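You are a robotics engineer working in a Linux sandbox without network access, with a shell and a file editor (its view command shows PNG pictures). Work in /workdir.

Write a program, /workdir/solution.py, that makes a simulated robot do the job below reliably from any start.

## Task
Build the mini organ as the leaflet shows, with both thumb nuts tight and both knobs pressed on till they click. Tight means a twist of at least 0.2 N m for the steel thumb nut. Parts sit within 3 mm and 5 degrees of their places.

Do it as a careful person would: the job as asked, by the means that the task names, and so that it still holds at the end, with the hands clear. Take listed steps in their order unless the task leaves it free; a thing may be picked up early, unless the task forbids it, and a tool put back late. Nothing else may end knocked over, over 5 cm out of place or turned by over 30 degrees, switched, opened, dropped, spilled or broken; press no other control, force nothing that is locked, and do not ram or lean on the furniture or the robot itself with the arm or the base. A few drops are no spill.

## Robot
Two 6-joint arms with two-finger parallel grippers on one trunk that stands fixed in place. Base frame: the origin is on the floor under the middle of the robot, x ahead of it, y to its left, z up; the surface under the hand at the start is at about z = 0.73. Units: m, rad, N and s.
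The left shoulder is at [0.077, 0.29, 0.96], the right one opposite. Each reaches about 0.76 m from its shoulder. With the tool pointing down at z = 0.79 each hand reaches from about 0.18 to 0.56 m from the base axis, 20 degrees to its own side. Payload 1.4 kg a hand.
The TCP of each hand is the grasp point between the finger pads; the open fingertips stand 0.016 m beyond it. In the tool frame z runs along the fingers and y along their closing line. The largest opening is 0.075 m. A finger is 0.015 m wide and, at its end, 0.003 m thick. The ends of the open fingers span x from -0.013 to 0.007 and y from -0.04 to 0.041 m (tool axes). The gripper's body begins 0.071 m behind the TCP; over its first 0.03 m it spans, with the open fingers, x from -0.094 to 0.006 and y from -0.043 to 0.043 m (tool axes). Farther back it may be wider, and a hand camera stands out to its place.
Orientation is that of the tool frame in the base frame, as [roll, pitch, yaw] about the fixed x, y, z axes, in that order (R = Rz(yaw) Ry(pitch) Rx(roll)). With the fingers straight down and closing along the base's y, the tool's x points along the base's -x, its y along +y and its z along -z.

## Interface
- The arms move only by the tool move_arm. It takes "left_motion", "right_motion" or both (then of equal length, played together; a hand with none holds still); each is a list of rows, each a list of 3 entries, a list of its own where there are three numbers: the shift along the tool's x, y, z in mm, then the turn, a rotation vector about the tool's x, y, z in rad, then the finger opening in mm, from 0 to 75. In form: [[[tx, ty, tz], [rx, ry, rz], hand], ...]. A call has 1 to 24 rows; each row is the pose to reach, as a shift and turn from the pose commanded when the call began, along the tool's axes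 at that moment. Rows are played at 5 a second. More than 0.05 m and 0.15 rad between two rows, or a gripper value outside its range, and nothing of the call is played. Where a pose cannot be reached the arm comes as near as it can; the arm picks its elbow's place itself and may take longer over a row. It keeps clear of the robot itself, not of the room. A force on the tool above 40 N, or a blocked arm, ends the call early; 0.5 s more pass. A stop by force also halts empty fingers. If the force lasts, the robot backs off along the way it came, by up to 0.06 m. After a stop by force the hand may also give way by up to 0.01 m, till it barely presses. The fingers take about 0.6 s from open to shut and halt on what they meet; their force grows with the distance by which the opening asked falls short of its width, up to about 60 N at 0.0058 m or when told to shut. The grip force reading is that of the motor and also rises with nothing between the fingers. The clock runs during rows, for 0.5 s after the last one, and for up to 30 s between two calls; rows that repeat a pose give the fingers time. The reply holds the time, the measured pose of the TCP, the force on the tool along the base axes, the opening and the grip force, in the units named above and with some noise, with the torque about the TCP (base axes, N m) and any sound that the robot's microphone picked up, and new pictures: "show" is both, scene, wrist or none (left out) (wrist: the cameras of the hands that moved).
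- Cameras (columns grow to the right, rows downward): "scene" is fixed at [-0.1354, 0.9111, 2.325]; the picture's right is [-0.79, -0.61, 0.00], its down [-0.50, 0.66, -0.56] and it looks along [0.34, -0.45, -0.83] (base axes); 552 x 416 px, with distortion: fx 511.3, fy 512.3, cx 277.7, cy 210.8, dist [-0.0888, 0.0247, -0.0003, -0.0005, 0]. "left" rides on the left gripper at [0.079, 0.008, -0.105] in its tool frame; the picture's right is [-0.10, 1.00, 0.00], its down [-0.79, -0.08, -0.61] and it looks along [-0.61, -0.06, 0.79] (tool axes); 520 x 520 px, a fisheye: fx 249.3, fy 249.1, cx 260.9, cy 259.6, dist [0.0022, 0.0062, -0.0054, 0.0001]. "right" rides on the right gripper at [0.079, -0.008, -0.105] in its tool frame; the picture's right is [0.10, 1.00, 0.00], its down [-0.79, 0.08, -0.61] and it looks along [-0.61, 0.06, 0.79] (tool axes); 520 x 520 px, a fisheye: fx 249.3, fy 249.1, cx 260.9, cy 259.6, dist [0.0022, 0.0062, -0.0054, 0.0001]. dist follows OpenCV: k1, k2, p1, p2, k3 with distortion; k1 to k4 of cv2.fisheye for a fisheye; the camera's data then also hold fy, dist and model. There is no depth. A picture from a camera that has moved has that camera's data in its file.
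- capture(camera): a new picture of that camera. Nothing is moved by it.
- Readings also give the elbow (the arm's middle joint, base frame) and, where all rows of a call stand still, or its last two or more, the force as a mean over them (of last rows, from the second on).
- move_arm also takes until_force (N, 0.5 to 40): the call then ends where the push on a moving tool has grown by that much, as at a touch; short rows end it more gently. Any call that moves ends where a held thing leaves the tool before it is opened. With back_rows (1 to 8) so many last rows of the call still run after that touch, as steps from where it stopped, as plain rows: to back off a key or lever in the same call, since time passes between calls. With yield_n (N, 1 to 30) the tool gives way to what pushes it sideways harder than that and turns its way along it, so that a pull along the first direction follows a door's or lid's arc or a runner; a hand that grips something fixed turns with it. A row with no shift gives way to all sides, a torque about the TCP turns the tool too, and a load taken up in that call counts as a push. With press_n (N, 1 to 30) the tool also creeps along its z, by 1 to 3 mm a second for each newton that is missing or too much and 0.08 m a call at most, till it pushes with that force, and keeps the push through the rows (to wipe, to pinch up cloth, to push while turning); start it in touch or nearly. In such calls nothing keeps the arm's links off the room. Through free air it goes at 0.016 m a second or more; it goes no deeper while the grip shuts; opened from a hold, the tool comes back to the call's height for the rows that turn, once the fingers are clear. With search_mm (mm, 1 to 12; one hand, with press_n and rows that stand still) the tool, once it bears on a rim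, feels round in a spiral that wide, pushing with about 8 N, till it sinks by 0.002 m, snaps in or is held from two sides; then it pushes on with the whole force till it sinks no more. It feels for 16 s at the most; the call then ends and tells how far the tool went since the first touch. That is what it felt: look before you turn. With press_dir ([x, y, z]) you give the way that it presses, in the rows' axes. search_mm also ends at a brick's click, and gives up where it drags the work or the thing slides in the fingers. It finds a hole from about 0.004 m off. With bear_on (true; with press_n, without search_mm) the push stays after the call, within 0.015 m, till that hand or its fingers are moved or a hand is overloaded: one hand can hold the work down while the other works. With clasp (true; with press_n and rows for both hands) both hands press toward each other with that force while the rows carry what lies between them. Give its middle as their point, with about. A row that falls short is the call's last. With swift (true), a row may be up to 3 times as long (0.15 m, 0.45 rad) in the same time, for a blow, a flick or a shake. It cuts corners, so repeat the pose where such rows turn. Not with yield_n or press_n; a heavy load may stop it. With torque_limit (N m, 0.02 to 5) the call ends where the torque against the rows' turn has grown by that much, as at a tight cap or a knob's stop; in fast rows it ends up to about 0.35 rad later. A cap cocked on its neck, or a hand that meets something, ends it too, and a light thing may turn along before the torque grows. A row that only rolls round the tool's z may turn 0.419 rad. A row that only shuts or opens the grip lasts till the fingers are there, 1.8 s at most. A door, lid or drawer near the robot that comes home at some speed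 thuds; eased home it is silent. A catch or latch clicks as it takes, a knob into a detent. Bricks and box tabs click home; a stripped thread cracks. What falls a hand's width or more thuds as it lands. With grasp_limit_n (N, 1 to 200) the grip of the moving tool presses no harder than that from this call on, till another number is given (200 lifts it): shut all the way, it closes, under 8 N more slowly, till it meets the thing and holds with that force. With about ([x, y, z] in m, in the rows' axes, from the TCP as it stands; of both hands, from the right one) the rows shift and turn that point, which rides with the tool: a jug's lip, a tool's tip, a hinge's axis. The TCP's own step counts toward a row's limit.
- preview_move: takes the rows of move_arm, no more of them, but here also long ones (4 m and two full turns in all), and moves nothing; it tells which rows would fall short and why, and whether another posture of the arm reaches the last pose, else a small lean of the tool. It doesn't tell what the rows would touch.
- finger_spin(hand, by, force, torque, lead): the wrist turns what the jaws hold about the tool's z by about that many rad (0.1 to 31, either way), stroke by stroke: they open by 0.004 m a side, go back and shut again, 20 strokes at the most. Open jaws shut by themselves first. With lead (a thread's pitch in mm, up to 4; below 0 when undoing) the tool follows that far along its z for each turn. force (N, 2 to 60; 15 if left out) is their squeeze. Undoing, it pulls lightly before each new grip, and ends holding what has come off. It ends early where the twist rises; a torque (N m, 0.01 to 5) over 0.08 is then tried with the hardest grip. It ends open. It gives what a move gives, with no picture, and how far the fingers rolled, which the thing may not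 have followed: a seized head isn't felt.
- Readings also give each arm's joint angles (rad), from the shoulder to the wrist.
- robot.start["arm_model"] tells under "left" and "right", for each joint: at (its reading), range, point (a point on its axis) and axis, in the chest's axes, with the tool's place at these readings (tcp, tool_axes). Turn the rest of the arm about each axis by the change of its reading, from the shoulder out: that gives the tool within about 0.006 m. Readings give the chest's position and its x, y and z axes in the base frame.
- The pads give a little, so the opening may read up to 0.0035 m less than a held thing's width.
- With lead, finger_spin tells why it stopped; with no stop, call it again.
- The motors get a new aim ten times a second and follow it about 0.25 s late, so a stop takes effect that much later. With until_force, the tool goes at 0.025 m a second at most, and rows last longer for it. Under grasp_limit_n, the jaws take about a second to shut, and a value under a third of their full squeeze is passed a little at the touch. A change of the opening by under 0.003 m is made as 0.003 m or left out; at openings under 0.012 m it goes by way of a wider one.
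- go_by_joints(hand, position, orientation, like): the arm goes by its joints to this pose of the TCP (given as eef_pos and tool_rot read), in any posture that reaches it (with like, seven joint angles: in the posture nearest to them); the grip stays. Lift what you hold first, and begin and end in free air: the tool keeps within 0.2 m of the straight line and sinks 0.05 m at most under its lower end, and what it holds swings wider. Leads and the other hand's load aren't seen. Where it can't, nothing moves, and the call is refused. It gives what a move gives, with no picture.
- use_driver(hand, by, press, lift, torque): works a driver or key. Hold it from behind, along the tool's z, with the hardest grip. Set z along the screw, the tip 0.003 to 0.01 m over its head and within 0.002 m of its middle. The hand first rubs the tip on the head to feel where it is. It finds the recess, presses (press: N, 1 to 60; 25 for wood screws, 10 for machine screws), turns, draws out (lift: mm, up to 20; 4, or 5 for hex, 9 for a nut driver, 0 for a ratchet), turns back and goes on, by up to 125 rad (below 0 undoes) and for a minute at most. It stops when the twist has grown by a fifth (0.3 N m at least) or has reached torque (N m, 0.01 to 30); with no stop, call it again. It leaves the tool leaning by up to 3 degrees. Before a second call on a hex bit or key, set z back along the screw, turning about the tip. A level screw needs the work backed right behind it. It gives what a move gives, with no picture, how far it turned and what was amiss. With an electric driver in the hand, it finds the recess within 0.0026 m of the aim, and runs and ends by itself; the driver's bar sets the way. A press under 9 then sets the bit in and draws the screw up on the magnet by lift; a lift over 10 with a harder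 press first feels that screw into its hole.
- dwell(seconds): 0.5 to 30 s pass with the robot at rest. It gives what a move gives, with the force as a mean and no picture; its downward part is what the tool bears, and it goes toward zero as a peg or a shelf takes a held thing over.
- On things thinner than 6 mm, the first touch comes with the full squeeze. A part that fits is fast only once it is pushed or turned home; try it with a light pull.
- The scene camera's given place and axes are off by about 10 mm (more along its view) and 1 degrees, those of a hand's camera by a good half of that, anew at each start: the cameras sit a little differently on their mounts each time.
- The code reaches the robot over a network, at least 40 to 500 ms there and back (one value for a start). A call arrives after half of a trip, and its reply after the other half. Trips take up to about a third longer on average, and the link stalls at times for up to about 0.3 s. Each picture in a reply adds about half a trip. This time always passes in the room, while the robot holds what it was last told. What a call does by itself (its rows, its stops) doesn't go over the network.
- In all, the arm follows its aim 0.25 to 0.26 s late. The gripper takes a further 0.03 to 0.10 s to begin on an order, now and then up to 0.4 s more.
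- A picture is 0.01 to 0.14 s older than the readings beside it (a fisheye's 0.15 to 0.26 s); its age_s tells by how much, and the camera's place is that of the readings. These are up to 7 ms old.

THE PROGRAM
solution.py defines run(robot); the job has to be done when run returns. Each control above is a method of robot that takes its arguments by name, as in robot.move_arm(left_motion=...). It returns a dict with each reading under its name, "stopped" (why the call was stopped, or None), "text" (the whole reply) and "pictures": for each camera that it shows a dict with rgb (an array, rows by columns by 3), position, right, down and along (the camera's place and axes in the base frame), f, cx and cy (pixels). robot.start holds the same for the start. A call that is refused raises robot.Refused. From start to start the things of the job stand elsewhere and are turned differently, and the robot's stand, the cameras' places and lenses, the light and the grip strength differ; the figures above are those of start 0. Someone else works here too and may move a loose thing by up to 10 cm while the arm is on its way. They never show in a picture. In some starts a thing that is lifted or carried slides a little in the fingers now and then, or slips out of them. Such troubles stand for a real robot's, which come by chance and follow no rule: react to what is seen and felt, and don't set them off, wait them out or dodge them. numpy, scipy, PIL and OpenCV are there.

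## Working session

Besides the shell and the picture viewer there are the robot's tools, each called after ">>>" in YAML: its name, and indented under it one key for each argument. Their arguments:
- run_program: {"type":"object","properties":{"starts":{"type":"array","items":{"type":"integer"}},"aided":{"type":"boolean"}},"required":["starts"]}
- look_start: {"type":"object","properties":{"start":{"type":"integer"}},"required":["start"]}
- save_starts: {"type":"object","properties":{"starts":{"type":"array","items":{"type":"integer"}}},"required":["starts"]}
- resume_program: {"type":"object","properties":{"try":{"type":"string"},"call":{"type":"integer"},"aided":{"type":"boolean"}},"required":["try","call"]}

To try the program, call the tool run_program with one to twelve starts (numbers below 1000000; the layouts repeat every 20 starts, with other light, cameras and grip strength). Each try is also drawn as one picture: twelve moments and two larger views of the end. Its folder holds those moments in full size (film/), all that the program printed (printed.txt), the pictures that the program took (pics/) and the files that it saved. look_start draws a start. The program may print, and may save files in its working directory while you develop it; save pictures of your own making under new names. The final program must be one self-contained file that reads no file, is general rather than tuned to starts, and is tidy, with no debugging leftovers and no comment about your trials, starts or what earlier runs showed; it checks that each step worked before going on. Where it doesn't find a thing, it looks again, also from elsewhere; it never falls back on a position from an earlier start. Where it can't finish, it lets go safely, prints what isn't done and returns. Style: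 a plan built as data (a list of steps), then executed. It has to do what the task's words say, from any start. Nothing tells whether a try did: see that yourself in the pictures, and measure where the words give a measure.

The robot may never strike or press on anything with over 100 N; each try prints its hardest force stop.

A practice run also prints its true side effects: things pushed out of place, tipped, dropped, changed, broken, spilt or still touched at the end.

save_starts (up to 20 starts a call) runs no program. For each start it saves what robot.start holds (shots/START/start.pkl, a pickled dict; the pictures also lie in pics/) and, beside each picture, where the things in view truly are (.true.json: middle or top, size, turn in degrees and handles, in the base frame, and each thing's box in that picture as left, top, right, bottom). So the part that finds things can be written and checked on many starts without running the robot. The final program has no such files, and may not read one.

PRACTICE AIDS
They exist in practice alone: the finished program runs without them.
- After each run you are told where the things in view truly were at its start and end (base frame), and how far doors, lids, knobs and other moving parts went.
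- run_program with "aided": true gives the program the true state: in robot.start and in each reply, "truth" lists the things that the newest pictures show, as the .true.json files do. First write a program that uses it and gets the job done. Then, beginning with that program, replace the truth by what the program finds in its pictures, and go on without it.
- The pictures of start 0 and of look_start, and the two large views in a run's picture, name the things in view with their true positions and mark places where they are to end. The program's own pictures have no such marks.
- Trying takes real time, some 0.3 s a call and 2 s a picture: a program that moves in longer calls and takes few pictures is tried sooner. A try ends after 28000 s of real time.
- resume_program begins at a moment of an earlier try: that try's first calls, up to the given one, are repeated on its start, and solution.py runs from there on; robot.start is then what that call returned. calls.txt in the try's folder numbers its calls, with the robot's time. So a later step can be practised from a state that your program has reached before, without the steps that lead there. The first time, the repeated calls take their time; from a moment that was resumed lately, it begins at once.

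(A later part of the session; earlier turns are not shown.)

```bash
cd /workdir; cat src/50_scene*
```

```text
# ---------------------------------------------------------------- the scene

class Mat:
    """The outline of the mat, gathered from all pictures."""

    CELL, BORDER = 4., 37.

    def __init__(self):
        self.cells = np.dstack(np.meshgrid(np.arange(0, 900, self.CELL), np.arange(-800, 800, self.CELL), MAT_TOP))
        self.votes = np.zeros(self.cells.shape[:2])
        self.frame, self.half = shift(z=MAT_TOP), np.full(2, 1000.)

    def add(self, view, camera):
        points = apply(inverse(camera), self.cells)
        pixels = view.project(points)
        vote = view.read(view.chances['mat'], pixels) - view.read(view.chances['table'] + 0.2 * view.chances['pale'], pixels)
        steepness = (camera[2, 3] - MAT_TOP) / np.linalg.norm(points, axis=2)
        self.votes += (vote - 0.1) * view.holds(pixels) * (steepness - 0.45).clip(0) / (points ** 2).sum(2)
        solid = cv2.morphologyEx((self.votes > 0).astype(np.uint8), cv2.MORPH_OPEN, np.ones((3, 3), np.uint8))
        count, labels, stats, _ = cv2.connectedComponentsWithStats(solid)
        large = 1 + np.flatnonzero(stats[1:, cv2.CC_STAT_AREA] > 400)
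        if len(large):
            middle, size, angle = cv2.minAreaRect(self.cells[np.isin(labels, large), :2].astype(np.float32))
            self.frame, self.half = flat(*middle, MAT_TOP, angle * DEG), np.array(size) / 2

    def inside(self, points):
        """How far the points lie inside the outline."""
        return (self.half - abs(apply(inverse(self.frame), points)[..., :2])).min(-1)

    def nearest(self, place):
        """The point of the mat that is nearest to a place."""
        local = apply(inverse(self.frame), (*place[:2], MAT_TOP))[:2]
        return apply(self.frame, (*local.clip(-self.half, self.half), 0))

    def floor(self, points):
        return MAT_TOP - MAT_THICKNESS * (self.inside(points) < -2)

    def outward(self, point):
        """The direction from the point to the nearest edge."""
        local = apply(inverse(self.frame), point)[:2]
        axis = np.argmin(self.half - abs(local))
        return self.frame[:3, axis] * np.sign(local[axis])

    def supports(self, shape, frame):
        """Whether a thing can lie so: against the mat's edge, or level on the table, which goes on behind the mat."""
        middle = apply(frame, shape.middle)
        if abs(frame[2, :3]).max() < np.cos(4 * DEG):
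            return self.inside(apply(frame, shape.corners)).max() > -6
        return self.inside(middle) > -self.BORDER or self.outward(middle)[0] > 0.7

    def tour(self):
        """Places to look at, first along the edges at the sides, then along the others, then between them."""
        places = apply(self.frame, list(itertools.product(*(np.linspace(-h, h, 1 + round(h / 85)) for h in self.half - 25), [0])))
        return sorted(places, key=lambda place: (-round(abs(place[1] - self.frame[1, 3]) / (1.7 * self.half.max())),
                                                 self.inside(place) > 50, place[1] < 0))


class Scene:
    """The things that have been found, kept up to date from the pictures."""

    FLAT = spread((4, 4, 0.3), (0.3, 0.3, 4))

    def __init__(self, belief):
        self.belief, self.mat, self.things = belief, Mat(), []
        self.last_loss, self.surveyed = None, False

    @property
    def case(self):
        return next((thing for thing in self.things if thing.kind == 'case'), None)

    def loose(self, part=None):
        return [thing for thing in self.things if not thing.parent and thing.kind != 'case' and part in (None, thing.part)]

    def surplus(self, part):
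        return sum(thing.part == part for thing in self.things) - PARTS[part]

    def missing(self):
        """The patches of the parts of which fewer have been found than the job has."""
        return [patch for patch in PATCHES[1:] if sum(map(self.surplus, patch.kinds)) < 0]

    def forget(self, thing):
        self.last_loss = thing.pose[:3, 3] if thing.sure else self.last_loss
        self.things.remove(thing)
        self.belief.dismiss(thing)

    def restings(self, kind, frame):
        """The ways in which a thing may lie near a level frame: (pose, its deviations)."""
        shape, place = SHAPES[kind], frame[:3, 3]
        along = np.eye(3)[0 if PART_OF[kind] in KEYS else 1]
        inside = 99 if kind == 'case' else self.mat.inside(place)
        edge = np.cross(UP, self.mat.outward(place))
        turns = 1 if kind in ('case', 'strip', 'board', *ROUND) else 10 if PART_OF[kind] in ROUND else 2
        tips = np.array([] if inside > 8 else [0] * int(inside > -Mat.BORDER - 8) if kind in TOPPLED else [0, 5, 25, 45])
        level = self.FLAT * ((2.5, 2.5, 1, 1, 1, 1) if kind == 'case' else (1, 1, 1, 1, 1, 3) if turns > 2 else 1)

        def lowered(axes, floor):
            middle = axes @ shape.middle
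            return pose((place[0] - middle[0], place[1] - middle[1], floor - (shape.corners @ axes[2]).min()), axes)

        for yaw in np.arange(turns) * 2 * np.pi / turns:
            axes = frame[:3, :3] @ rot(yaw * UP)
            if inside > -6:
                yield lowered(axes, MAT_TOP), level
            for angle in tips * DEG:
                tipped = lowered(rot(edge * angle) @ axes, MAT_TOP - MAT_THICKNESS)
                points = apply(tipped, np.vstack([shape.points, shape.corners]))
                overlap = self.mat.inside(points[points[:, 2] < MAT_TOP]).max()
                if angle == 0 and overlap < 6 and self.mat.supports(shape, shift(*-10 * self.mat.outward(place)) @ tipped):
                    yield tipped, level
                elif angle > 0 and abs(overlap) < 4 + 3 / angle and kind in ROUND:
                    yield tipped, spread(3, (10, 10, 1))
                elif angle > 0 and abs(overlap) < 4 + 3 / angle and abs(tipped[2, :3] @ along) < 0.2:
                    yield tipped, spread(3, 3 + 6 * along)


Sighting = namedtuple('Sighting', 'score kind resting deviations match')


class Look:
    """All that is learnt from one picture."""

    NOISE = np.diag(spread(0.2, 0.1) ** 2)

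    def __init__(self, scene, hand, picture):
        self.scene, self.belief, self.hand, self.view = scene, scene.belief, hand, View(picture, hand.balance)
        self.fingers = finger_shape(round(hand.gap), hand.side)
        self.matches, self.found = {}, set()

    def covers(self, but):
        back = inverse(self.hand.camera)
        return [(self.fingers, inverse(self.hand.mount))] + [
            (thing.shape, back @ thing.pose) for thing in self.scene.things if thing is not but]

    def noise(self, thing):
        """The covariance of a match's own error. A small round thing tells little about its distance and its tilt."""
        if thing.part not in ROUND:
            return self.NOISE
        top = shift(z=12)
        sight = unit((inverse(thing.pose @ top) @ self.hand.camera)[:3, 3])
        return self.NOISE + carrier(top) @ block_diag(5 ** 2 * np.outer(sight, sight), (4 * DEG) ** 2 * np.eye(3)) @ carrier(top).T

    def match(self, shape, frame, sway, noise, covers):
        link = carrier(inverse(frame)) @ (sway - self.hand.camera_sway())
        doubt = link @ self.belief.doubt @ link.T + noise
        if shape is SHAPES['case']:
            doubt = 2 * doubt + np.diag(doubt.diagonal())
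        return Match(self.view, shape, inverse(self.hand.camera) @ frame, doubt, covers).fit(), link

    def follow_fingers(self):
        match, link = self.match(self.fingers, self.hand.pose, self.hand.sway(), np.diag(spread(0.5, 0.5) ** 2), [])
        if match.edges > 0.45 and match.paint > 0.75 and match.clear > 0.6:
            self.belief.learn(link, match, np.diag(spread(0.7, 0.7) ** 2))
            self.hand.finger_views += 1

    @staticmethod
    def believable(kind, match, expected=False):
        """Whether a match is good enough. For a thing that is expected there, good edges make up for doubtful paint."""
        least = {'black key': (0.35, 0.55), 'board': (0.42, 0.35), 'case': (0.45, 0.45), 'nut': (0.55, 0.35), 'nut on its side': (0.4, 0.5)}
        edges, paint = least.get(kind, (0.5, 0.5))
        paint -= expected * np.clip(match.edges - 0.5, 0, paint / 2)
        return match.visible and match.edges > edges and match.paint > paint and match.surprise < 5

    def follow(self, thing, slips=(spread((5, 5, 0.3), (0.3, 0.3, 4)),)):
        """Looks for a thing where it is expected, then as if it had slipped. None if it is out of sight."""
        covers, noise = self.covers(thing), self.noise(thing)
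        least = 0.15 if self.scene.case in (thing, thing.parent) else 0.3
        for slip in (np.zeros(6), *slips):
            match, link = self.match(thing.shape, thing.pose, thing.sway(), noise + np.diag(slip ** 2), covers)
            if not slip.any() and (not match.visible or match.shown < least):
                return None
            self.matches.setdefault(thing, match)
            if self.believable(thing.kind, match, not slip.any()) and (match.shown > 1.5 * least or not slip.any()):
                self.belief.loosen(thing, 3 * slip)
                self.belief.learn(link, match, noise)
                self.matches[thing] = match
                self.found.add(thing)
                thing.seen_from.append(self.hand.camera[:3, 3])
                return True
        return False

    def follow_all(self, target):
        """Follows the case, the target and what is held or lies near, and forgets the things that are plainly gone."""
        eye, case = self.hand.camera[:3, 3], self.scene.case
        if case:
            self.follow(case)
        for thing in self.scene.things:
            if thing.parent is self.hand and thing is not case and thing.kind not in TOPPLED:
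                self.belief.loosen(thing, spread((0.15, 0.15, 0.6), 0.3) if thing.kind in ROUND else spread(0.5, 0.5))
                self.follow(thing, (spread((1.5, 1.5, 3), 3), spread(5, 8)))
            elif thing.parent is case and thing.kind == 'cover' and thing is not target:
                self.follow(thing, (spread(0.5, 0.3),))
        for thing in sorted(self.scene.loose(), key=lambda thing: length(thing.pose[:3, 3] - eye)):
            sight = eye - thing.pose[:3, 3]
            if thing in self.scene.things and (thing is target or length(sight) < 420 and unit(sight)[2] > 0.5):
                found = self.follow(thing)
                if found:
                    self.reconsider(thing)
                elif found is False and self.is_gone(thing):
                    self.scene.forget(thing)
        if target and target.parent is case:
            self.follow(target, (spread(3, 3),))

    def is_gone(self, thing):
        """Whether a thing that has not been found should have been, and no stranger of its paint is in front of it."""
        match = self.matches[thing]
        return match.shown > 0.8 and match.detail > 0.6 * thing.best_view and match.clear > 0.3

    def sighting(self, kind, resting, deviations, covers):
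        """How well a thing that lies so explains the picture, or None if it is not convincing."""
        match = self.match(SHAPES[kind], resting, 0, np.diag(deviations ** 2), covers)[0]
        if not self.believable(kind, match) or match.clear < 0.6:
            return None
        on_mat = kind == 'case' or self.scene.mat.inside(resting[:3, 3]) > 0
        if not on_mat and PART_OF[kind] in KEYS and match.ends < 0.35 or kind == 'nut' and match.holes < 0.3:
            return None
        if not on_mat and not self.scene.mat.supports(SHAPES[kind], self.hand.camera @ match.pose):
            return None
        score = match.score - 0.07 * lean(resting)
        if kind in TOPPLED and not on_mat:
            score += 0.12 * self.scene.mat.outward(resting[:3, 3]) @ (resting @ TOPPLED[kind].frame)[:3, 2]
        return Sighting(score, kind, resting, deviations, match) if score > (1.28 if on_mat and kind == 'black key' else 1.45) else None

    def identify(self, parts, frames, but=None):
        """The best of all parts and ways to lie at the frames, if any. Toppled ones are tried where there is cause."""
        covers, found = self.covers(but), []
        lacking = sum(thing.sure and thing.part in parts for thing in self.scene.things) < sum(PARTS[part] for part in parts)
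        for kinds in (parts, [kind for kind in TOPPLED if PART_OF[kind] in parts]):
            found += filter(None, (self.sighting(kind, resting, deviations, covers)
                                   for kind in kinds for frame in frames for resting, deviations in self.scene.restings(kind, frame)
                                   if unit(self.hand.camera[:3, 3] - resting[:3, 3]) @ resting[:3, 2] > 0.4))
            if any(sighting.score > 1.7 for sighting in found) or not (self.scene.surveyed and (but or found or lacking)):
                break
        return max(found, key=lambda sighting: sighting.score, default=None)

    def unexplained(self):
        """A mask of the pixels that show neither the fingers nor a thing already found."""
        mask = np.zeros(self.view.grey.shape, np.float32)
        cv2.circle(mask, (round(self.view.lens['cx']), round(self.view.lens['cy'])), PICTURE_RIM, 1, -1)
        for shape, frame in self.covers(None):
            points = apply(frame, shape.points)
            pixels = self.view.project(points).round().astype(np.int32)
            for number in np.unique(shape.owner[points[:, 2] > 0]):
                outline = cv2.convexHull(pixels[(shape.owner == number) & (points[:, 2] > 0)])
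                cv2.fillConvexPoly(mask, outline, 0)
        return cv2.erode(mask, np.ones((3, 3), np.uint8))

    def patches(self, patch):
        """Level frames at which a patch of a paint lies, the likeliest first."""
        free = self.unexplained()
        _, paint, heights, xs, ys, margin, ground = patch
        cell, size = 2., 400
        corner = self.hand.camera[:2, 3] + 80 * self.hand.camera[:2, 2] - cell * size / 2
        cells = np.dstack(np.meshgrid(*(corner[:, None] + cell * np.arange(size)), MAT_TOP)).astype(np.float32)
        tables = [cv2.resize(self.view.project(apply(inverse(self.hand.camera), cells[2::5, 2::5] + height * UP)), (size, size))
                  for height in heights]
        seen = np.min([self.view.read(free, pixels) for pixels in tables], axis=0)
        seen *= unit(self.hand.camera[:3, 3] - cells)[..., 2] > 0.55
        painted = np.min([self.view.read(self.view.chances[paint], pixels) for pixels in tables], axis=0) * seen
        half = np.array([np.ptp(xs), np.ptp(ys)]) / 2
        stride = int(np.clip(half.min() / 8, 1, 4))
        spots = np.argwhere(cv2.blur(painted, (int(half.min()) * 2 - 3,) * 2)[::stride, ::stride] > 0.25) * stride
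        spots = spots[self.scene.mat.inside(cells[tuple(spots.T)]) > -110].reshape(-1, 2)
        if not len(spots):
            return
        filled = np.array(list(itertools.product(*(np.linspace(-h, h, int(np.clip(h / 5, 3, 14))) for h in half))))
        rim = np.array([p for p in itertools.product(*(np.linspace(-h, h, int(np.clip(h / 8, 3, 10))) for h in half + margin))
                        if (abs(np.array(p)) > half + margin - 0.1).sum() == 1])
        yaws = np.arange(0, np.pi, max(5 * DEG, 8 / half.max()))
        ends = abs(rim[:, half.argmax()]) > half.max()

        def mean_at(image, points, yaw):
            steps = np.round(points @ rot(yaw * UP)[:2, :2].T / cell).astype(int) @ (1, size)
            return image.take(steps[:, None] + spots @ (size, 1), mode='clip').mean(0)

        guessed = painted + 0.3 * (1 - seen)
        scores = np.array([mean_at(guessed, filled, yaw) - 0.8 * mean_at(painted, rim[~ends], yaw)
                           - 0.2 * mean_at(painted, rim[ends], yaw) for yaw in yaws])
        yaws, scores, places = yaws[scores.argmax(0)], scores.max(0), cells[tuple(spots.T)]
        for _ in range(25):
            best = scores.argmax()
            if scores[best] < (0.3 if paint == 'green' else 0.45):
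                return
            frame = flat(*places[best], yaws[best])
            around = self.view.project(apply(inverse(self.hand.camera) @ frame, np.c_[rim, np.full(len(rim), heights[-1])]))[None]
            open_to_view = self.view.read(free, around)
            needed = ground * open_to_view.sum() * (0.5 if -Mat.BORDER < self.scene.mat.inside(places[best]) < 0 else 1)
            if (self.view.read(self.view.chances['ground'], around) * open_to_view).sum() >= needed:
                yield frame
            scores[(abs(apply(inverse(frame), places)[:, :2]) < half + margin + 3).all(1)] = 0

    def gaps_in_border(self):
        """The middles and lengths of the stretches where something unknown hides the table next to the mat."""
        mat, free = self.scene.mat, self.unexplained()
        for side in range(4):
            edge = mat.frame @ turn(z=side * np.pi / 2) @ shift(y=mat.half[1 - side % 2])
            along = np.arange(-mat.half[side % 2] - 8, mat.half[side % 2] + 9, 2.)
            points = apply(edge, np.outer(along, (1, 0, 0)) + (0, 5, -2))
            pixels = self.view.project(apply(inverse(self.hand.camera), points))[None]
            seen = (self.view.read(free, pixels)[0] > 0.5) & (unit(self.hand.camera[:3, 3] - points)[:, 2] > 0.6)
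            hidden = seen & (self.view.read(self.view.chances['grey'], pixels)[0] > 0.4)
            for first, last in np.flatnonzero(np.diff(np.r_[0, hidden, 0])).reshape(-1, 2):
                yield edge @ shift(along[first:last].mean()), 2. * (last - first)

    def discover(self, patches):
        """Adds the things that the picture shows and that are not yet known."""
        for patch in patches:
            for frame in self.patches(patch):
                self.consider(patch.kinds, [frame])
        for frame, extent in list(self.gaps_in_border()):
            for patch in patches:
                if patch.paint in ('pale', 'black') and abs(extent - np.ptp(patch.xs) - 12) < 0.3 * np.ptp(patch.xs) + 11:
                    self.consider(patch.kinds, [frame @ shift(y=out) for out in (3, 12, 21)])

    def discover_case(self):
        for frame in itertools.islice(self.patches(PATCHES[0]), 1):
            frames = [frame @ turn(z=yaw * DEG) @ shift(-np.mean(PATCHES[0].xs)) for yaw in range(0, 360, 15)]
            self.consider(('case',), frames)

    def consider(self, kinds, frames):
        sighting = self.identify(kinds, frames)
        if sighting and sighting.match.shown > (0.5 if kinds == ('case',) else 0.7) and self.has_room(sighting):
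            self.adopt(sighting)

    def has_room(self, sighting):
        points = apply(self.hand.camera @ sighting.match.pose, SHAPES[sighting.kind].points)
        return all((thing.shape.bounds.distance(apply(inverse(thing.pose), points)) < 0.5).mean() < 0.2 for thing in self.scene.things)

    def adopt(self, sighting, seen_from=()):
        free = np.where(sighting.deviations > spread(1, 1), spread(100, 30), sighting.deviations)
        thing = Thing(self.belief, sighting.kind, sighting.resting, free)
        self.belief.learn(carrier(inverse(thing.pose)) @ (thing.sway() - self.hand.camera_sway()), sighting.match, self.NOISE)
        for other in self.scene.loose():
            if thing.shape.bounds.distance(apply(inverse(thing.pose) @ other.pose, [other.shape.middle])) < 0:
                self.scene.forget(other)
        self.scene.things.append(thing)
        self.matches[thing] = sighting.match
        thing.best_view, thing.seen_from = sighting.match.detail, [*seen_from, self.hand.camera[:3, 3]]

    def reconsider(self, thing):
        """Decides anew what a thing is and which way round it lies, if this is the best view of it so far."""
        match = self.matches[thing]
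        if match.detail > 1.15 * thing.best_view and match.shown > 0.85:
            thing.best_view = match.detail
            level = flat(*apply(thing.pose, thing.shape.middle)[:2], MAT_TOP, heading(thing.pose))
            sighting = self.identify(look_alikes(thing.part), [level], thing)
            if sighting and (sighting.kind != thing.kind or length(offset(thing.pose, sighting.resting)[3:]) > 1):
                self.scene.forget(thing)
                self.found.discard(thing)
                self.adopt(sighting, thing.seen_from)
```

```bash
cd /workdir; cat src/60_motion* ; cat src/80_worker* src/85_handling*
```

```text
# ---------------------------------------------------------------- moving an arm

WIDE_OPEN = 75.
TRAVEL_HEIGHT = MAT_TOP + 122
CHEST_FRONT, CHEST_TOP = 150., 840.


class Stuck(Exception):
    """Something that was tried has not worked."""


class Arm(Hand):
    """A hand that can be moved. Goals are true poses of the tool; commands are what the robot is told.

    Each joint rests short of its command by a droop that changes slowly, by its friction and by what it pushes.
    """

    FRICTION = np.array([2.6, 5.9, 3., 2.5, 2., 2.8]) / 1000
    STIFFNESS = np.array([80, 80, 80, 10, 10, 10]) * 1000.
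    MOST_ROWS = 22
    CORNERS = np.array([*itertools.product((-95, 7), (-48, 48), (-60, -150), [1]), (0, 30, 16, 1), (0, -30, 16, 1)])

    def __init__(self, robot, belief, name):
        super().__init__(belief, robot.start, name)
        self.robot, self.reply, self.sounds = robot, robot.start, ''
        self.command, self.opening = self.reading, WIDE_OPEN
        self.droop, self.trail = np.zeros(6), np.zeros(6)
        self.usable = (self.chain.limits + (0.02, -0.02)).T

    def strain(self, tools):
        """How awkward each of a stack of tool poses is; endless where it cannot be taken."""
        tools = np.reshape(tools, (-1, 4, 4))
        base, flange = (inverse(nudged(np.eye(4), self.errors[part])) for part in (self.BASE, self.FLANGE))
        joints = self.chain.solve(base @ tools @ flange) - self.joint_errors(self.chain.home)
        spare = np.minimum(joints - self.chain.limits[:, 0], self.chain.limits[:, 1] - joints).min(1) - 0.04
        bent = joints[:, 2] - 0.61
        corners = tools @ np.c_[self.mount[:, 3], self.CORNERS.T]
        off_chest = np.hypot((corners[:, 0] - CHEST_FRONT).clip(0), (corners[:, 2] - CHEST_TOP).clip(0))
        off_shoulder = np.linalg.norm(apply(base, corners[:, :3, 0])[:, :2] - self.chain.points[0, :2], axis=1) - 80
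        own_side = tools[:, 1, 3] * self.side + (tools[:, 0, 3] - 180).clip(50, 220)
        margins = np.array([spare / 0.15, bent / 0.4, (off_chest[:, 0] - 36) / 25, (off_chest.min(1) - 16) / 25, off_shoulder / 25, own_side / 100])
        return np.where((margins > 0).all(0), 3 * ((1 - margins).clip(0) ** 2).sum(0), np.inf)

    def joints_for(self, tool):
        """The joint readings at which the tool truly has a pose."""
        reading = tool @ inverse(self.pose) @ self.reading
        for _ in range(4):
            reading = reading @ inverse(self.corrected(reading, self.chain.solve(reading)[0])) @ tool
        return self.chain.solve(reading)[0]

    def trailing(self, trail, change):
        """How far friction keeps the joints behind their command, once that has changed by so much."""
        full = self.FRICTION * np.sign(change)
        return full + (trail - full) * np.exp(-abs(change) / (1.5 * self.FRICTION))

    def yielding(self, joints, push):
        """How far the joints give while the fingertips push with a force."""
        tool, points, axes = self.chain.forward(joints)
        return np.cross(axes, apply(tool, (0, 0, FINGER_TIP - 5)) - points) @ push / self.STIFFNESS

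    def take_reply(self, reply):
        """Takes in the readings, and tells whether the call ran to its end."""
        self.reply = reply
        self.sounds += str(reply.get('heard', ''))
        self.take_readings(reply)
        if reply['stopped'] or 'as far as' in reply['text']:
            self.command, self.trail, self.reply = self.reading, np.zeros(6), dict(reply, pictures={})
            return False
        return True

    def play(self, commands, touching=False, **options):
        """Sends one call of rows. Unless the hand may touch something, the droop is learnt from it."""
        steps = [offset(self.command, command) for command in commands]
        told = self.chain.solve([self.command] + commands)
        rows = [[step[:3].tolist(), step[3:].tolist(), float(self.opening)] for step in steps]
        reply = self.robot.move_arm(**{self.name + '_motion': rows}, **options)
        self.command = pose(commands[-1][:3, 3], rot(rotvec(commands[-1])))
        if not self.take_reply(reply):
            return False
        for change in np.diff(told, axis=0):
            self.trail = self.trailing(self.trail, change)
        if not touching:
            surplus = told[-1] - self.chain.solve(self.reading)[0] - self.trail - self.droop
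            self.droop = (self.droop + min(0.4 + length(told[-1] - told[0]), 0.8) * surplus).clip(-0.04, 0.04)
        return True

    def legs(self, start, end, pace):
        """Eased rows from one command to another, in pieces that fit into a call. The wrist keeps off the shoulder."""
        first, last = self.chain.solve([start, end])
        wrist = apply(inverse(self.chain.tool), self.chain.centre)
        spokes = [(apply(frame, wrist) - self.chain.points[0])[:2] for frame in (start, end)]
        errors = [offset(self.chain.forward(joints)[0], frame) for joints, frame in ((first, start), (last, end))]

        def between(share):
            frame = nudged(self.chain.forward(first + share * (last - first))[0], errors[0] + share * (errors[1] - errors[0]))
            straight = start + share * (end - start)
            spoke = spokes[0] + share * (spokes[1] - spokes[0])
            least = min(length(spokes[0]) + share * (length(spokes[1]) - length(spokes[0])), 240)
            return shift(*apply(straight - frame, wrist)[:2] + unit(spoke) * max(least - length(spoke), 0), (straight - frame)[2, 3]) @ frame

        swing = 8 * max(length(offset(between(n / 8), between((n + 1) / 8))[3:]) for n in range(8))
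        needed = np.pi / 2 * max(length((end - start)[:3, 3]) / pace, swing / 0.14)
        count = max(needed, min(1 + 3 * np.sqrt(needed), 10))
        pieces = int(np.ceil(count / self.MOST_ROWS))
        eased = (1 - np.cos(np.linspace(0, np.pi, int(np.ceil(count / pieces)) + 1)[1:])) / 2
        return [[between((piece + share) / pieces) for share in eased] for piece in range(pieces)]

    def go(self, *tools, push=(0, 0, 0), pace=40., touching=False, **options):
        """Goes through the poses, coming to rest at each, and tells whether nothing stopped it."""
        touching = touching or any(push)
        start, trail, rows = self.command, self.trail, []
        for tool in tools:
            wanted, told = self.joints_for(tool), self.chain.solve(start)[0]
            aim, joints = wanted + self.droop + self.yielding(wanted, push), told
            for _ in range(8):
                joints = aim + self.trailing(trail, joints - told)
            end = self.chain.forward(joints.clip(*self.usable))[0]
            for leg in self.legs(start, end, pace):
                if len(rows + leg) > self.MOST_ROWS:
                    if not self.play(rows, touching):
                        return False
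                    rows = []
                rows += leg
            start, trail = end, self.trailing(trail, joints - told)
        return self.play(rows + rows[-1:], touching, **options)

    def travel(self, tool, **options):
        """Goes to a pose by way of the free air over the table."""
        far = length((tool - self.pose)[:2, 3]) > 25 or length(offset(self.pose, tool)[3:]) > 0.2
        above = [shift(z=TRAVEL_HEIGHT - end[2, 3]) @ end for end in (self.pose, tool) if far and end[2, 3] < TRAVEL_HEIGHT - 12]
        return self.go(*above, tool, **options)

    def rise(self, **options):
        return self.go(shift(z=max(TRAVEL_HEIGHT - self.pose[2, 3], 10)) @ self.pose, **options)

    def miss(self, tool):
        """Where the fingertips are, from where a pose of the tool would have them."""
        return apply(self.pose - tool, (0, 0, FINGER_TIP))

    def set_fingers(self, opening, **options):
        self.opening = min(opening, WIDE_OPEN)
        return self.play([self.command], touching=True, **options)

    def sweep(self, tools, push=(0, 0, 0), **options):
        """Lets the fingers come to their opening, then goes through poses close to each other without a rest."""
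        commands, told, trail = [self.command], self.chain.solve(self.command)[0], self.trail
        for wanted in map(self.joints_for, tools):
            aim = wanted + self.droop + self.yielding(wanted, push)
            trail = self.trailing(trail, aim + trail - told)
            told = aim + trail
            commands.append(self.chain.forward(told.clip(*self.usable))[0])
        return self.play(commands + commands[-1:], touching=True, swift=True, **options)

    @property
    def twist(self):
        """The torque with which the hand turns something clockwise, in N m."""
        return self.reply[self.name + '_wrist_torque'][2]

    def picture(self):
        """The picture that came with the last move, or else a new one."""
        if self.name not in self.reply['pictures']:
            self.play([self.command], touching=True)
            return self.robot.capture(camera=self.name)['pictures'][self.name]
        return self.reply['pictures'][self.name]

    def viewpoint(self, place, yaw):
        """A pose from which the camera looks down on a place, as nearly along the yaw as is easy."""
        options = list(itertools.product(range(-120, 241, 40), range(-20, 41, 10), range(-90, 91, 30)))
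        tools = np.array([flat(*place[:2], MAT_TOP + 140 + max(pitch, 0), yaw + aside * DEG) @ shift(-back) @ pointing(0, pitch * DEG)
                          for back, pitch, aside in options])
        costs = self.strain(tools) + abs(np.array(options)) @ (1 / 100, 1 / 60, 1 / 60)
        sights = unit(np.einsum('nji,nj->ni', (tools @ self.mount)[:, :3, :3], (*place[:2], MAT_TOP) - (tools @ self.mount)[:, :3, 3]))
        costs += 10 * (0.8 - sights[:, 2]).clip(0)
        return tools[costs.argmin()] if np.isfinite(costs.min()) else None

    def park(self):
        rest = shift(270, self.side * 400, MAT_TOP + 200) @ pointing(self.side * 0.3, 0.15)
        if length((rest - self.pose)[:3, 3]) > 30:
            self.travel(rest)


# ---------------------------------------------------------------- looking around

class Watcher:
    """Both arms, and what they know about the scene."""

    # Places to look at on each side, from the case as it is first found: ahead, outward, and the outward yaw.
    SURVEY = [(-60, 40, -20), (-110, 130, -70), (-100, 250, 0), (-90, 390, 50), (70, 390, 10), (70, 250, -30)]

    def __init__(self, robot):
        self.belief = Belief()
        self.scene = Scene(self.belief)
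        self.arms = [Arm(robot, self.belief, name) for name in ('left', 'right')]

    def look(self, arm, target=None, search=False):
        """Learns from a picture. It is searched for all things if asked, and otherwise for those just lost."""
        look, known = Look(self.scene, arm, arm.picture()), len(self.scene.things)
        if arm.finger_views < 6 and arm.gap > WIDE_OPEN - 2:
            look.follow_fingers()
        look.follow_all(target)
        if not self.scene.case:
            look.discover_case()
        if search and self.scene.case:
            self.scene.mat.add(look.view, arm.camera)
            look.discover(PATCHES[1:])
        elif len(self.scene.things) < known:
            look.discover(self.scene.missing())
        return look

    def give_way_to(self, arm):
        for other in self.arms:
            if other is not arm:
                other.park()

    def look_at(self, arm, place, yaw, search=True):
        tool = arm.viewpoint(place, yaw)
        if tool is not None:
            self.give_way_to(arm)
            arm.opening = WIDE_OPEN
            arm.travel(tool, show='wrist')
            self.look(arm, search=search)

    def survey(self):
        for y, x in itertools.product((30, 180, -150), (420, 520, 320)):
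            if not self.scene.case:
                self.look_at(self.arms[y < 0], (x, y), 0, search=False)
        if not self.scene.case:
            raise Stuck('the case is not to be seen')
        middle = self.scene.case.pose[:2, 3]
        for arm in self.arms:
            for ahead, outward, yaw in self.SURVEY:
                self.look_at(arm, middle + (ahead, outward * arm.side), yaw * DEG * arm.side)
        self.scene.surveyed = True
        self.search(self.scene.mat.tour(), lambda: not self.scene.missing())

    def look_down_on(self, place):
        self.look_at(self.arms[int(place[1] < 0)], self.scene.mat.nearest(place), 0)

    def verify(self):
        """Looks again, from elsewhere, at the things that have only been seen from one place."""
        for thing in self.scene.loose():
            place = self.scene.mat.nearest(thing.pose[:3, 3])
            for aside in ((0, 0, 0), (-80, 0, 0), (0, -80 * np.sign(place[1]), 0)):
                if thing in self.scene.things and not thing.sure:
                    note('verify', thing.kind, thing.pose[:2, 3])
                    self.look_down_on(place + aside)
            if thing in self.scene.things and not thing.sure:
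                self.scene.forget(thing)

    def search(self, places, found):
        """Looks at one place after the other till the test is met."""
        self.verify()
        for place in places:
            if not found():
                note('search', place, [p.kinds[0] for p in self.scene.missing()])
                self.look_down_on(place)
                self.verify()

    def search_after_loss(self):
        """Looks around the place where a thing was last lost."""
        place, self.scene.last_loss = self.scene.last_loss, None
        if place is not None:
            self.search(place[:2] + [(0, 0), (60, 90), (-60, 90), (-60, -90), (60, -90)], lambda: not self.scene.missing())

    def look_closely(self, thing):
        thing.best_view = 0.
        self.look_down_on(thing.pose[:3, 3])

    def find(self, part):
        """The loose things that are a certain part. If none is known, its look-alikes and then all places are looked at."""
        self.search_after_loss()
        for thing in sorted(self.scene.loose(), key=lambda thing: thing.best_view):
            if not self.scene.loose(part) and thing.part in look_alikes(part) and self.scene.surplus(thing.part) > 0:
                self.look_closely(thing)
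        self.search(self.scene.mat.tour(), lambda: any(len(thing.failed_grasps) != 3 for thing in self.scene.loose(part)))
        if not self.scene.loose(part):
            raise Stuck(f'no {part} is to be seen')
        return self.scene.loose(part)


# ---------------------------------------------------------------- handling things

class Handler(Watcher):
    """Takes things up and puts them down."""

    GRIPS = {'strip': 18, 'board': 40}

    def __init__(self, robot):
        super().__init__(robot)
        self.planner, self.last_move = Planner(self.scene, self.arms), None

    def approach(self, move):
        """Brings the open fingers to both sides of a thing; False if it is not as it was thought to be."""
        arm, thing, planned = move.arm, move.thing, move.thing.pose
        self.give_way_to(arm)
        arm.opening = WIDE_OPEN
        top = apply(planned, thing.shape.corners)[:, 2].max() - apply(planned @ move.taken, (0, 0, FINGER_TIP))[2]
        for height, way in ((HOVER, arm.travel), (min(top, 20) + 6, arm.go)):
            way(shift(z=height) @ thing.pose @ move.taken, show='wrist')
            found = thing in self.look(arm, thing).found
            note('pick', thing.kind, found, 'moved', offset(planned, thing.pose) / spread(1, 1), 'miss', arm.miss(shift(z=height) @ thing.pose @ move.taken))
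            astray = length(arm.miss(shift(z=height) @ thing.pose @ move.taken)) > 0.3 * height + 6
            if not found or astray or (abs(offset(planned, thing.pose)) > spread(10, 12)).any():
                return False
            arm.opening, room = self.planner.opening(thing, thing.pose, move.taken, move.grasp.width)
            if room < 5 and height == HOVER:
                arm.set_fingers(arm.opening)
        for _ in range(2):
            if abs(arm.miss(shift(z=height) @ thing.pose @ move.taken) @ arm.pose[:3, 1]) > 0.5 * room:
                arm.go(shift(z=height - 2) @ thing.pose @ move.taken)
        arm.go(thing.pose @ move.taken, touching=True)
        return length(arm.miss(thing.pose @ move.taken)) < 4

    def pick(self, move):
        """Takes hold of a thing, and tells whether that worked."""
        arm, thing, width = move.arm, move.thing, move.grasp.width
        if self.approach(move):
            origin = thing.pose
            arm.set_fingers(0, grasp_limit_n=self.GRIPS.get(thing.kind, 55))
            error = offset(arm.pose @ shift(z=FINGER_TIP), thing.pose @ move.taken @ shift(z=FINGER_TIP))
            note('shut', error / spread(1, 1), 'gap %.1f of %.1f' % (arm.gap, width), arm.reply[arm.name + '_grip_force'])
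            if -4 < arm.gap - width < 2:
                slid = nudged(shift(z=FINGER_TIP), error * (1, 0, 1, 0, 1, 0)) @ shift(z=-FINGER_TIP)
                thing.pass_to(arm, slid @ inverse(move.grasp.tool), spread((0.7, 0.7, 1), 1))
                self.last_move, thing.failed_grasps = move._replace(place=origin), []
                return True
            arm.set_fingers(max(arm.gap, width) + 7)
            self.belief.loosen(thing, Scene.FLAT)
        note('PICK FAILED', thing.kind)
        arm.rise()
        thing.best_view = 0.
        thing.failed_grasps.append(move.taken)
        if len(thing.failed_grasps) > 5 and thing in self.scene.loose():
            self.scene.forget(thing)
        return False

    def carry(self, move, way, frame, **options):
        """Moves the held thing to a pose in one of the arm's ways, and looks at it there."""
        arm, thing = move.arm, move.thing
        way(frame @ inverse(self.as_held(move)), show='wrist', **options)
        if arm.gap < move.grasp.width - 5:
            self.scene.forget(thing)
            raise Stuck(f'the {thing.part} has slipped out of the fingers')
        look = self.look(arm)
        note('carry', 'FT'[thing in look.found] + 'FT'[self.scene.case in look.found], offset(inverse(move.grasp.tool), thing.local) / spread(1, 1), *(['at', offset(self.scene.case.pose @ move.seat, thing.pose) / spread(1, 1)] if move.seat is not None else []))
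        return look

    @staticmethod
    def slide(move):
        """How the held thing has shifted and turned between the pads."""
        pads = shift(z=FINGER_TIP - 5)
        return offset(pads, move.thing.local @ move.grasp.tool @ pads)

    def as_held(self, move):
        """The thing's pose in the hand, without a wide swing, which setting it down undoes."""
        slide, pads = self.slide(move), shift(z=FINGER_TIP - 5)
        if length(slide[3:]) < 10 * DEG:
            return move.thing.local
        return pads @ shift(*slide[:3]) @ inverse(move.grasp.tool @ pads)

    def put(self, move):
        """Puts the held thing down on the mat. One that was toppled is let go leaning, and falls upright."""
        arm, thing, place = move.arm, move.thing, move.place @ move.grasp.rest
        self.carry(move, arm.travel, shift(z=45) @ place)
        arm.go(shift(z=-0.8) @ place @ inverse(self.as_held(move)), touching=True)
        resting, righted = arm.pose @ self.as_held(move) @ inverse(move.grasp.rest), move.grasp.outcome != thing.kind
        arm.set_fingers(move.grasp.width + 8 if righted else self.planner.opening(thing, place, move.grasp.tool, move.grasp.width)[0])
        thing.kind, thing.best_view = move.grasp.outcome, 0. if righted else thing.best_view
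        thing.pass_to(None, flat(*resting[:2, 3], MAT_TOP, heading(resting)), Scene.FLAT if righted else spread((2, 2, 0.3), (0.3, 0.3, 2)))
        if righted:
            arm.go(arm.pose @ shift(z=-30))
        arm.rise(show='wrist')
        self.look(arm)

    def free_hands(self):
        """Puts down what is still held, and raises both hands."""
        move = self.last_move
        if move and move.thing.parent is move.arm and move.thing in self.scene.things:
            if move.thing is self.scene.case:
                self.leave_case(move)
            else:
                self.put(self.planner.plan_put([move._replace(cost=0)], [], []) or move)
        for arm in self.arms:
            if arm.pose[2, 3] < TRAVEL_HEIGHT - 15:
                arm.set_fingers(arm.gap + 6)
                arm.rise()

    def rake(self, move):
        arm, thing = move.arm, move.thing
        self.give_way_to(arm)
        arm.opening = WIDE_OPEN
        arm.travel(shift(z=HOVER) @ thing.pose @ move.taken, show='wrist')
        if thing in self.look(arm, thing).found:
            step = (move.place - thing.pose)[:2, 3]
            arm.go(thing.pose @ move.taken, touching=True)
            arm.go(shift(*step + 12 * unit(step)) @ thing.pose @ move.taken, pace=15, touching=True)
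            thing.pass_to(None, move.place, spread((6, 6, 0.3), (0.3, 0.3, 5)))
            arm.go(shift(*-6 * unit(step), 25) @ arm.pose)
            self.look_at(arm, move.place[:2, 3], 0)

    def pull(self, move):
        """Draws the case over the mat."""
        arm, case = move.arm, move.thing
        goal = move.place @ inverse(case.local)
        arm.go(goal, push=4 * unit((goal - arm.pose)[:3, 3]), pace=12)
        note('pulled', arm.miss(goal), offset(goal, arm.pose)[3:] / DEG, arm.reply[arm.name + '_contact_force'])
        arm.go(shift(*arm.miss(goal)[:2]) @ goal, touching=True)
        self.leave_case(move)

    def leave_case(self, move):
        arm, case = move.arm, move.thing
        case.pass_to(None, flat(*case.pose[:2, 3], MAT_TOP, heading(case.pose)), spread((5, 5, 0.2), (0.1, 0.1, 4)))
        arm.set_fingers(move.grasp.width + 10)
        arm.rise()
        self.look_at(arm, case.pose[:2, 3] - (40, 0), 0, search=False)
        note('case at', case.pose[:3, 3], heading(case.pose) / DEG)
```

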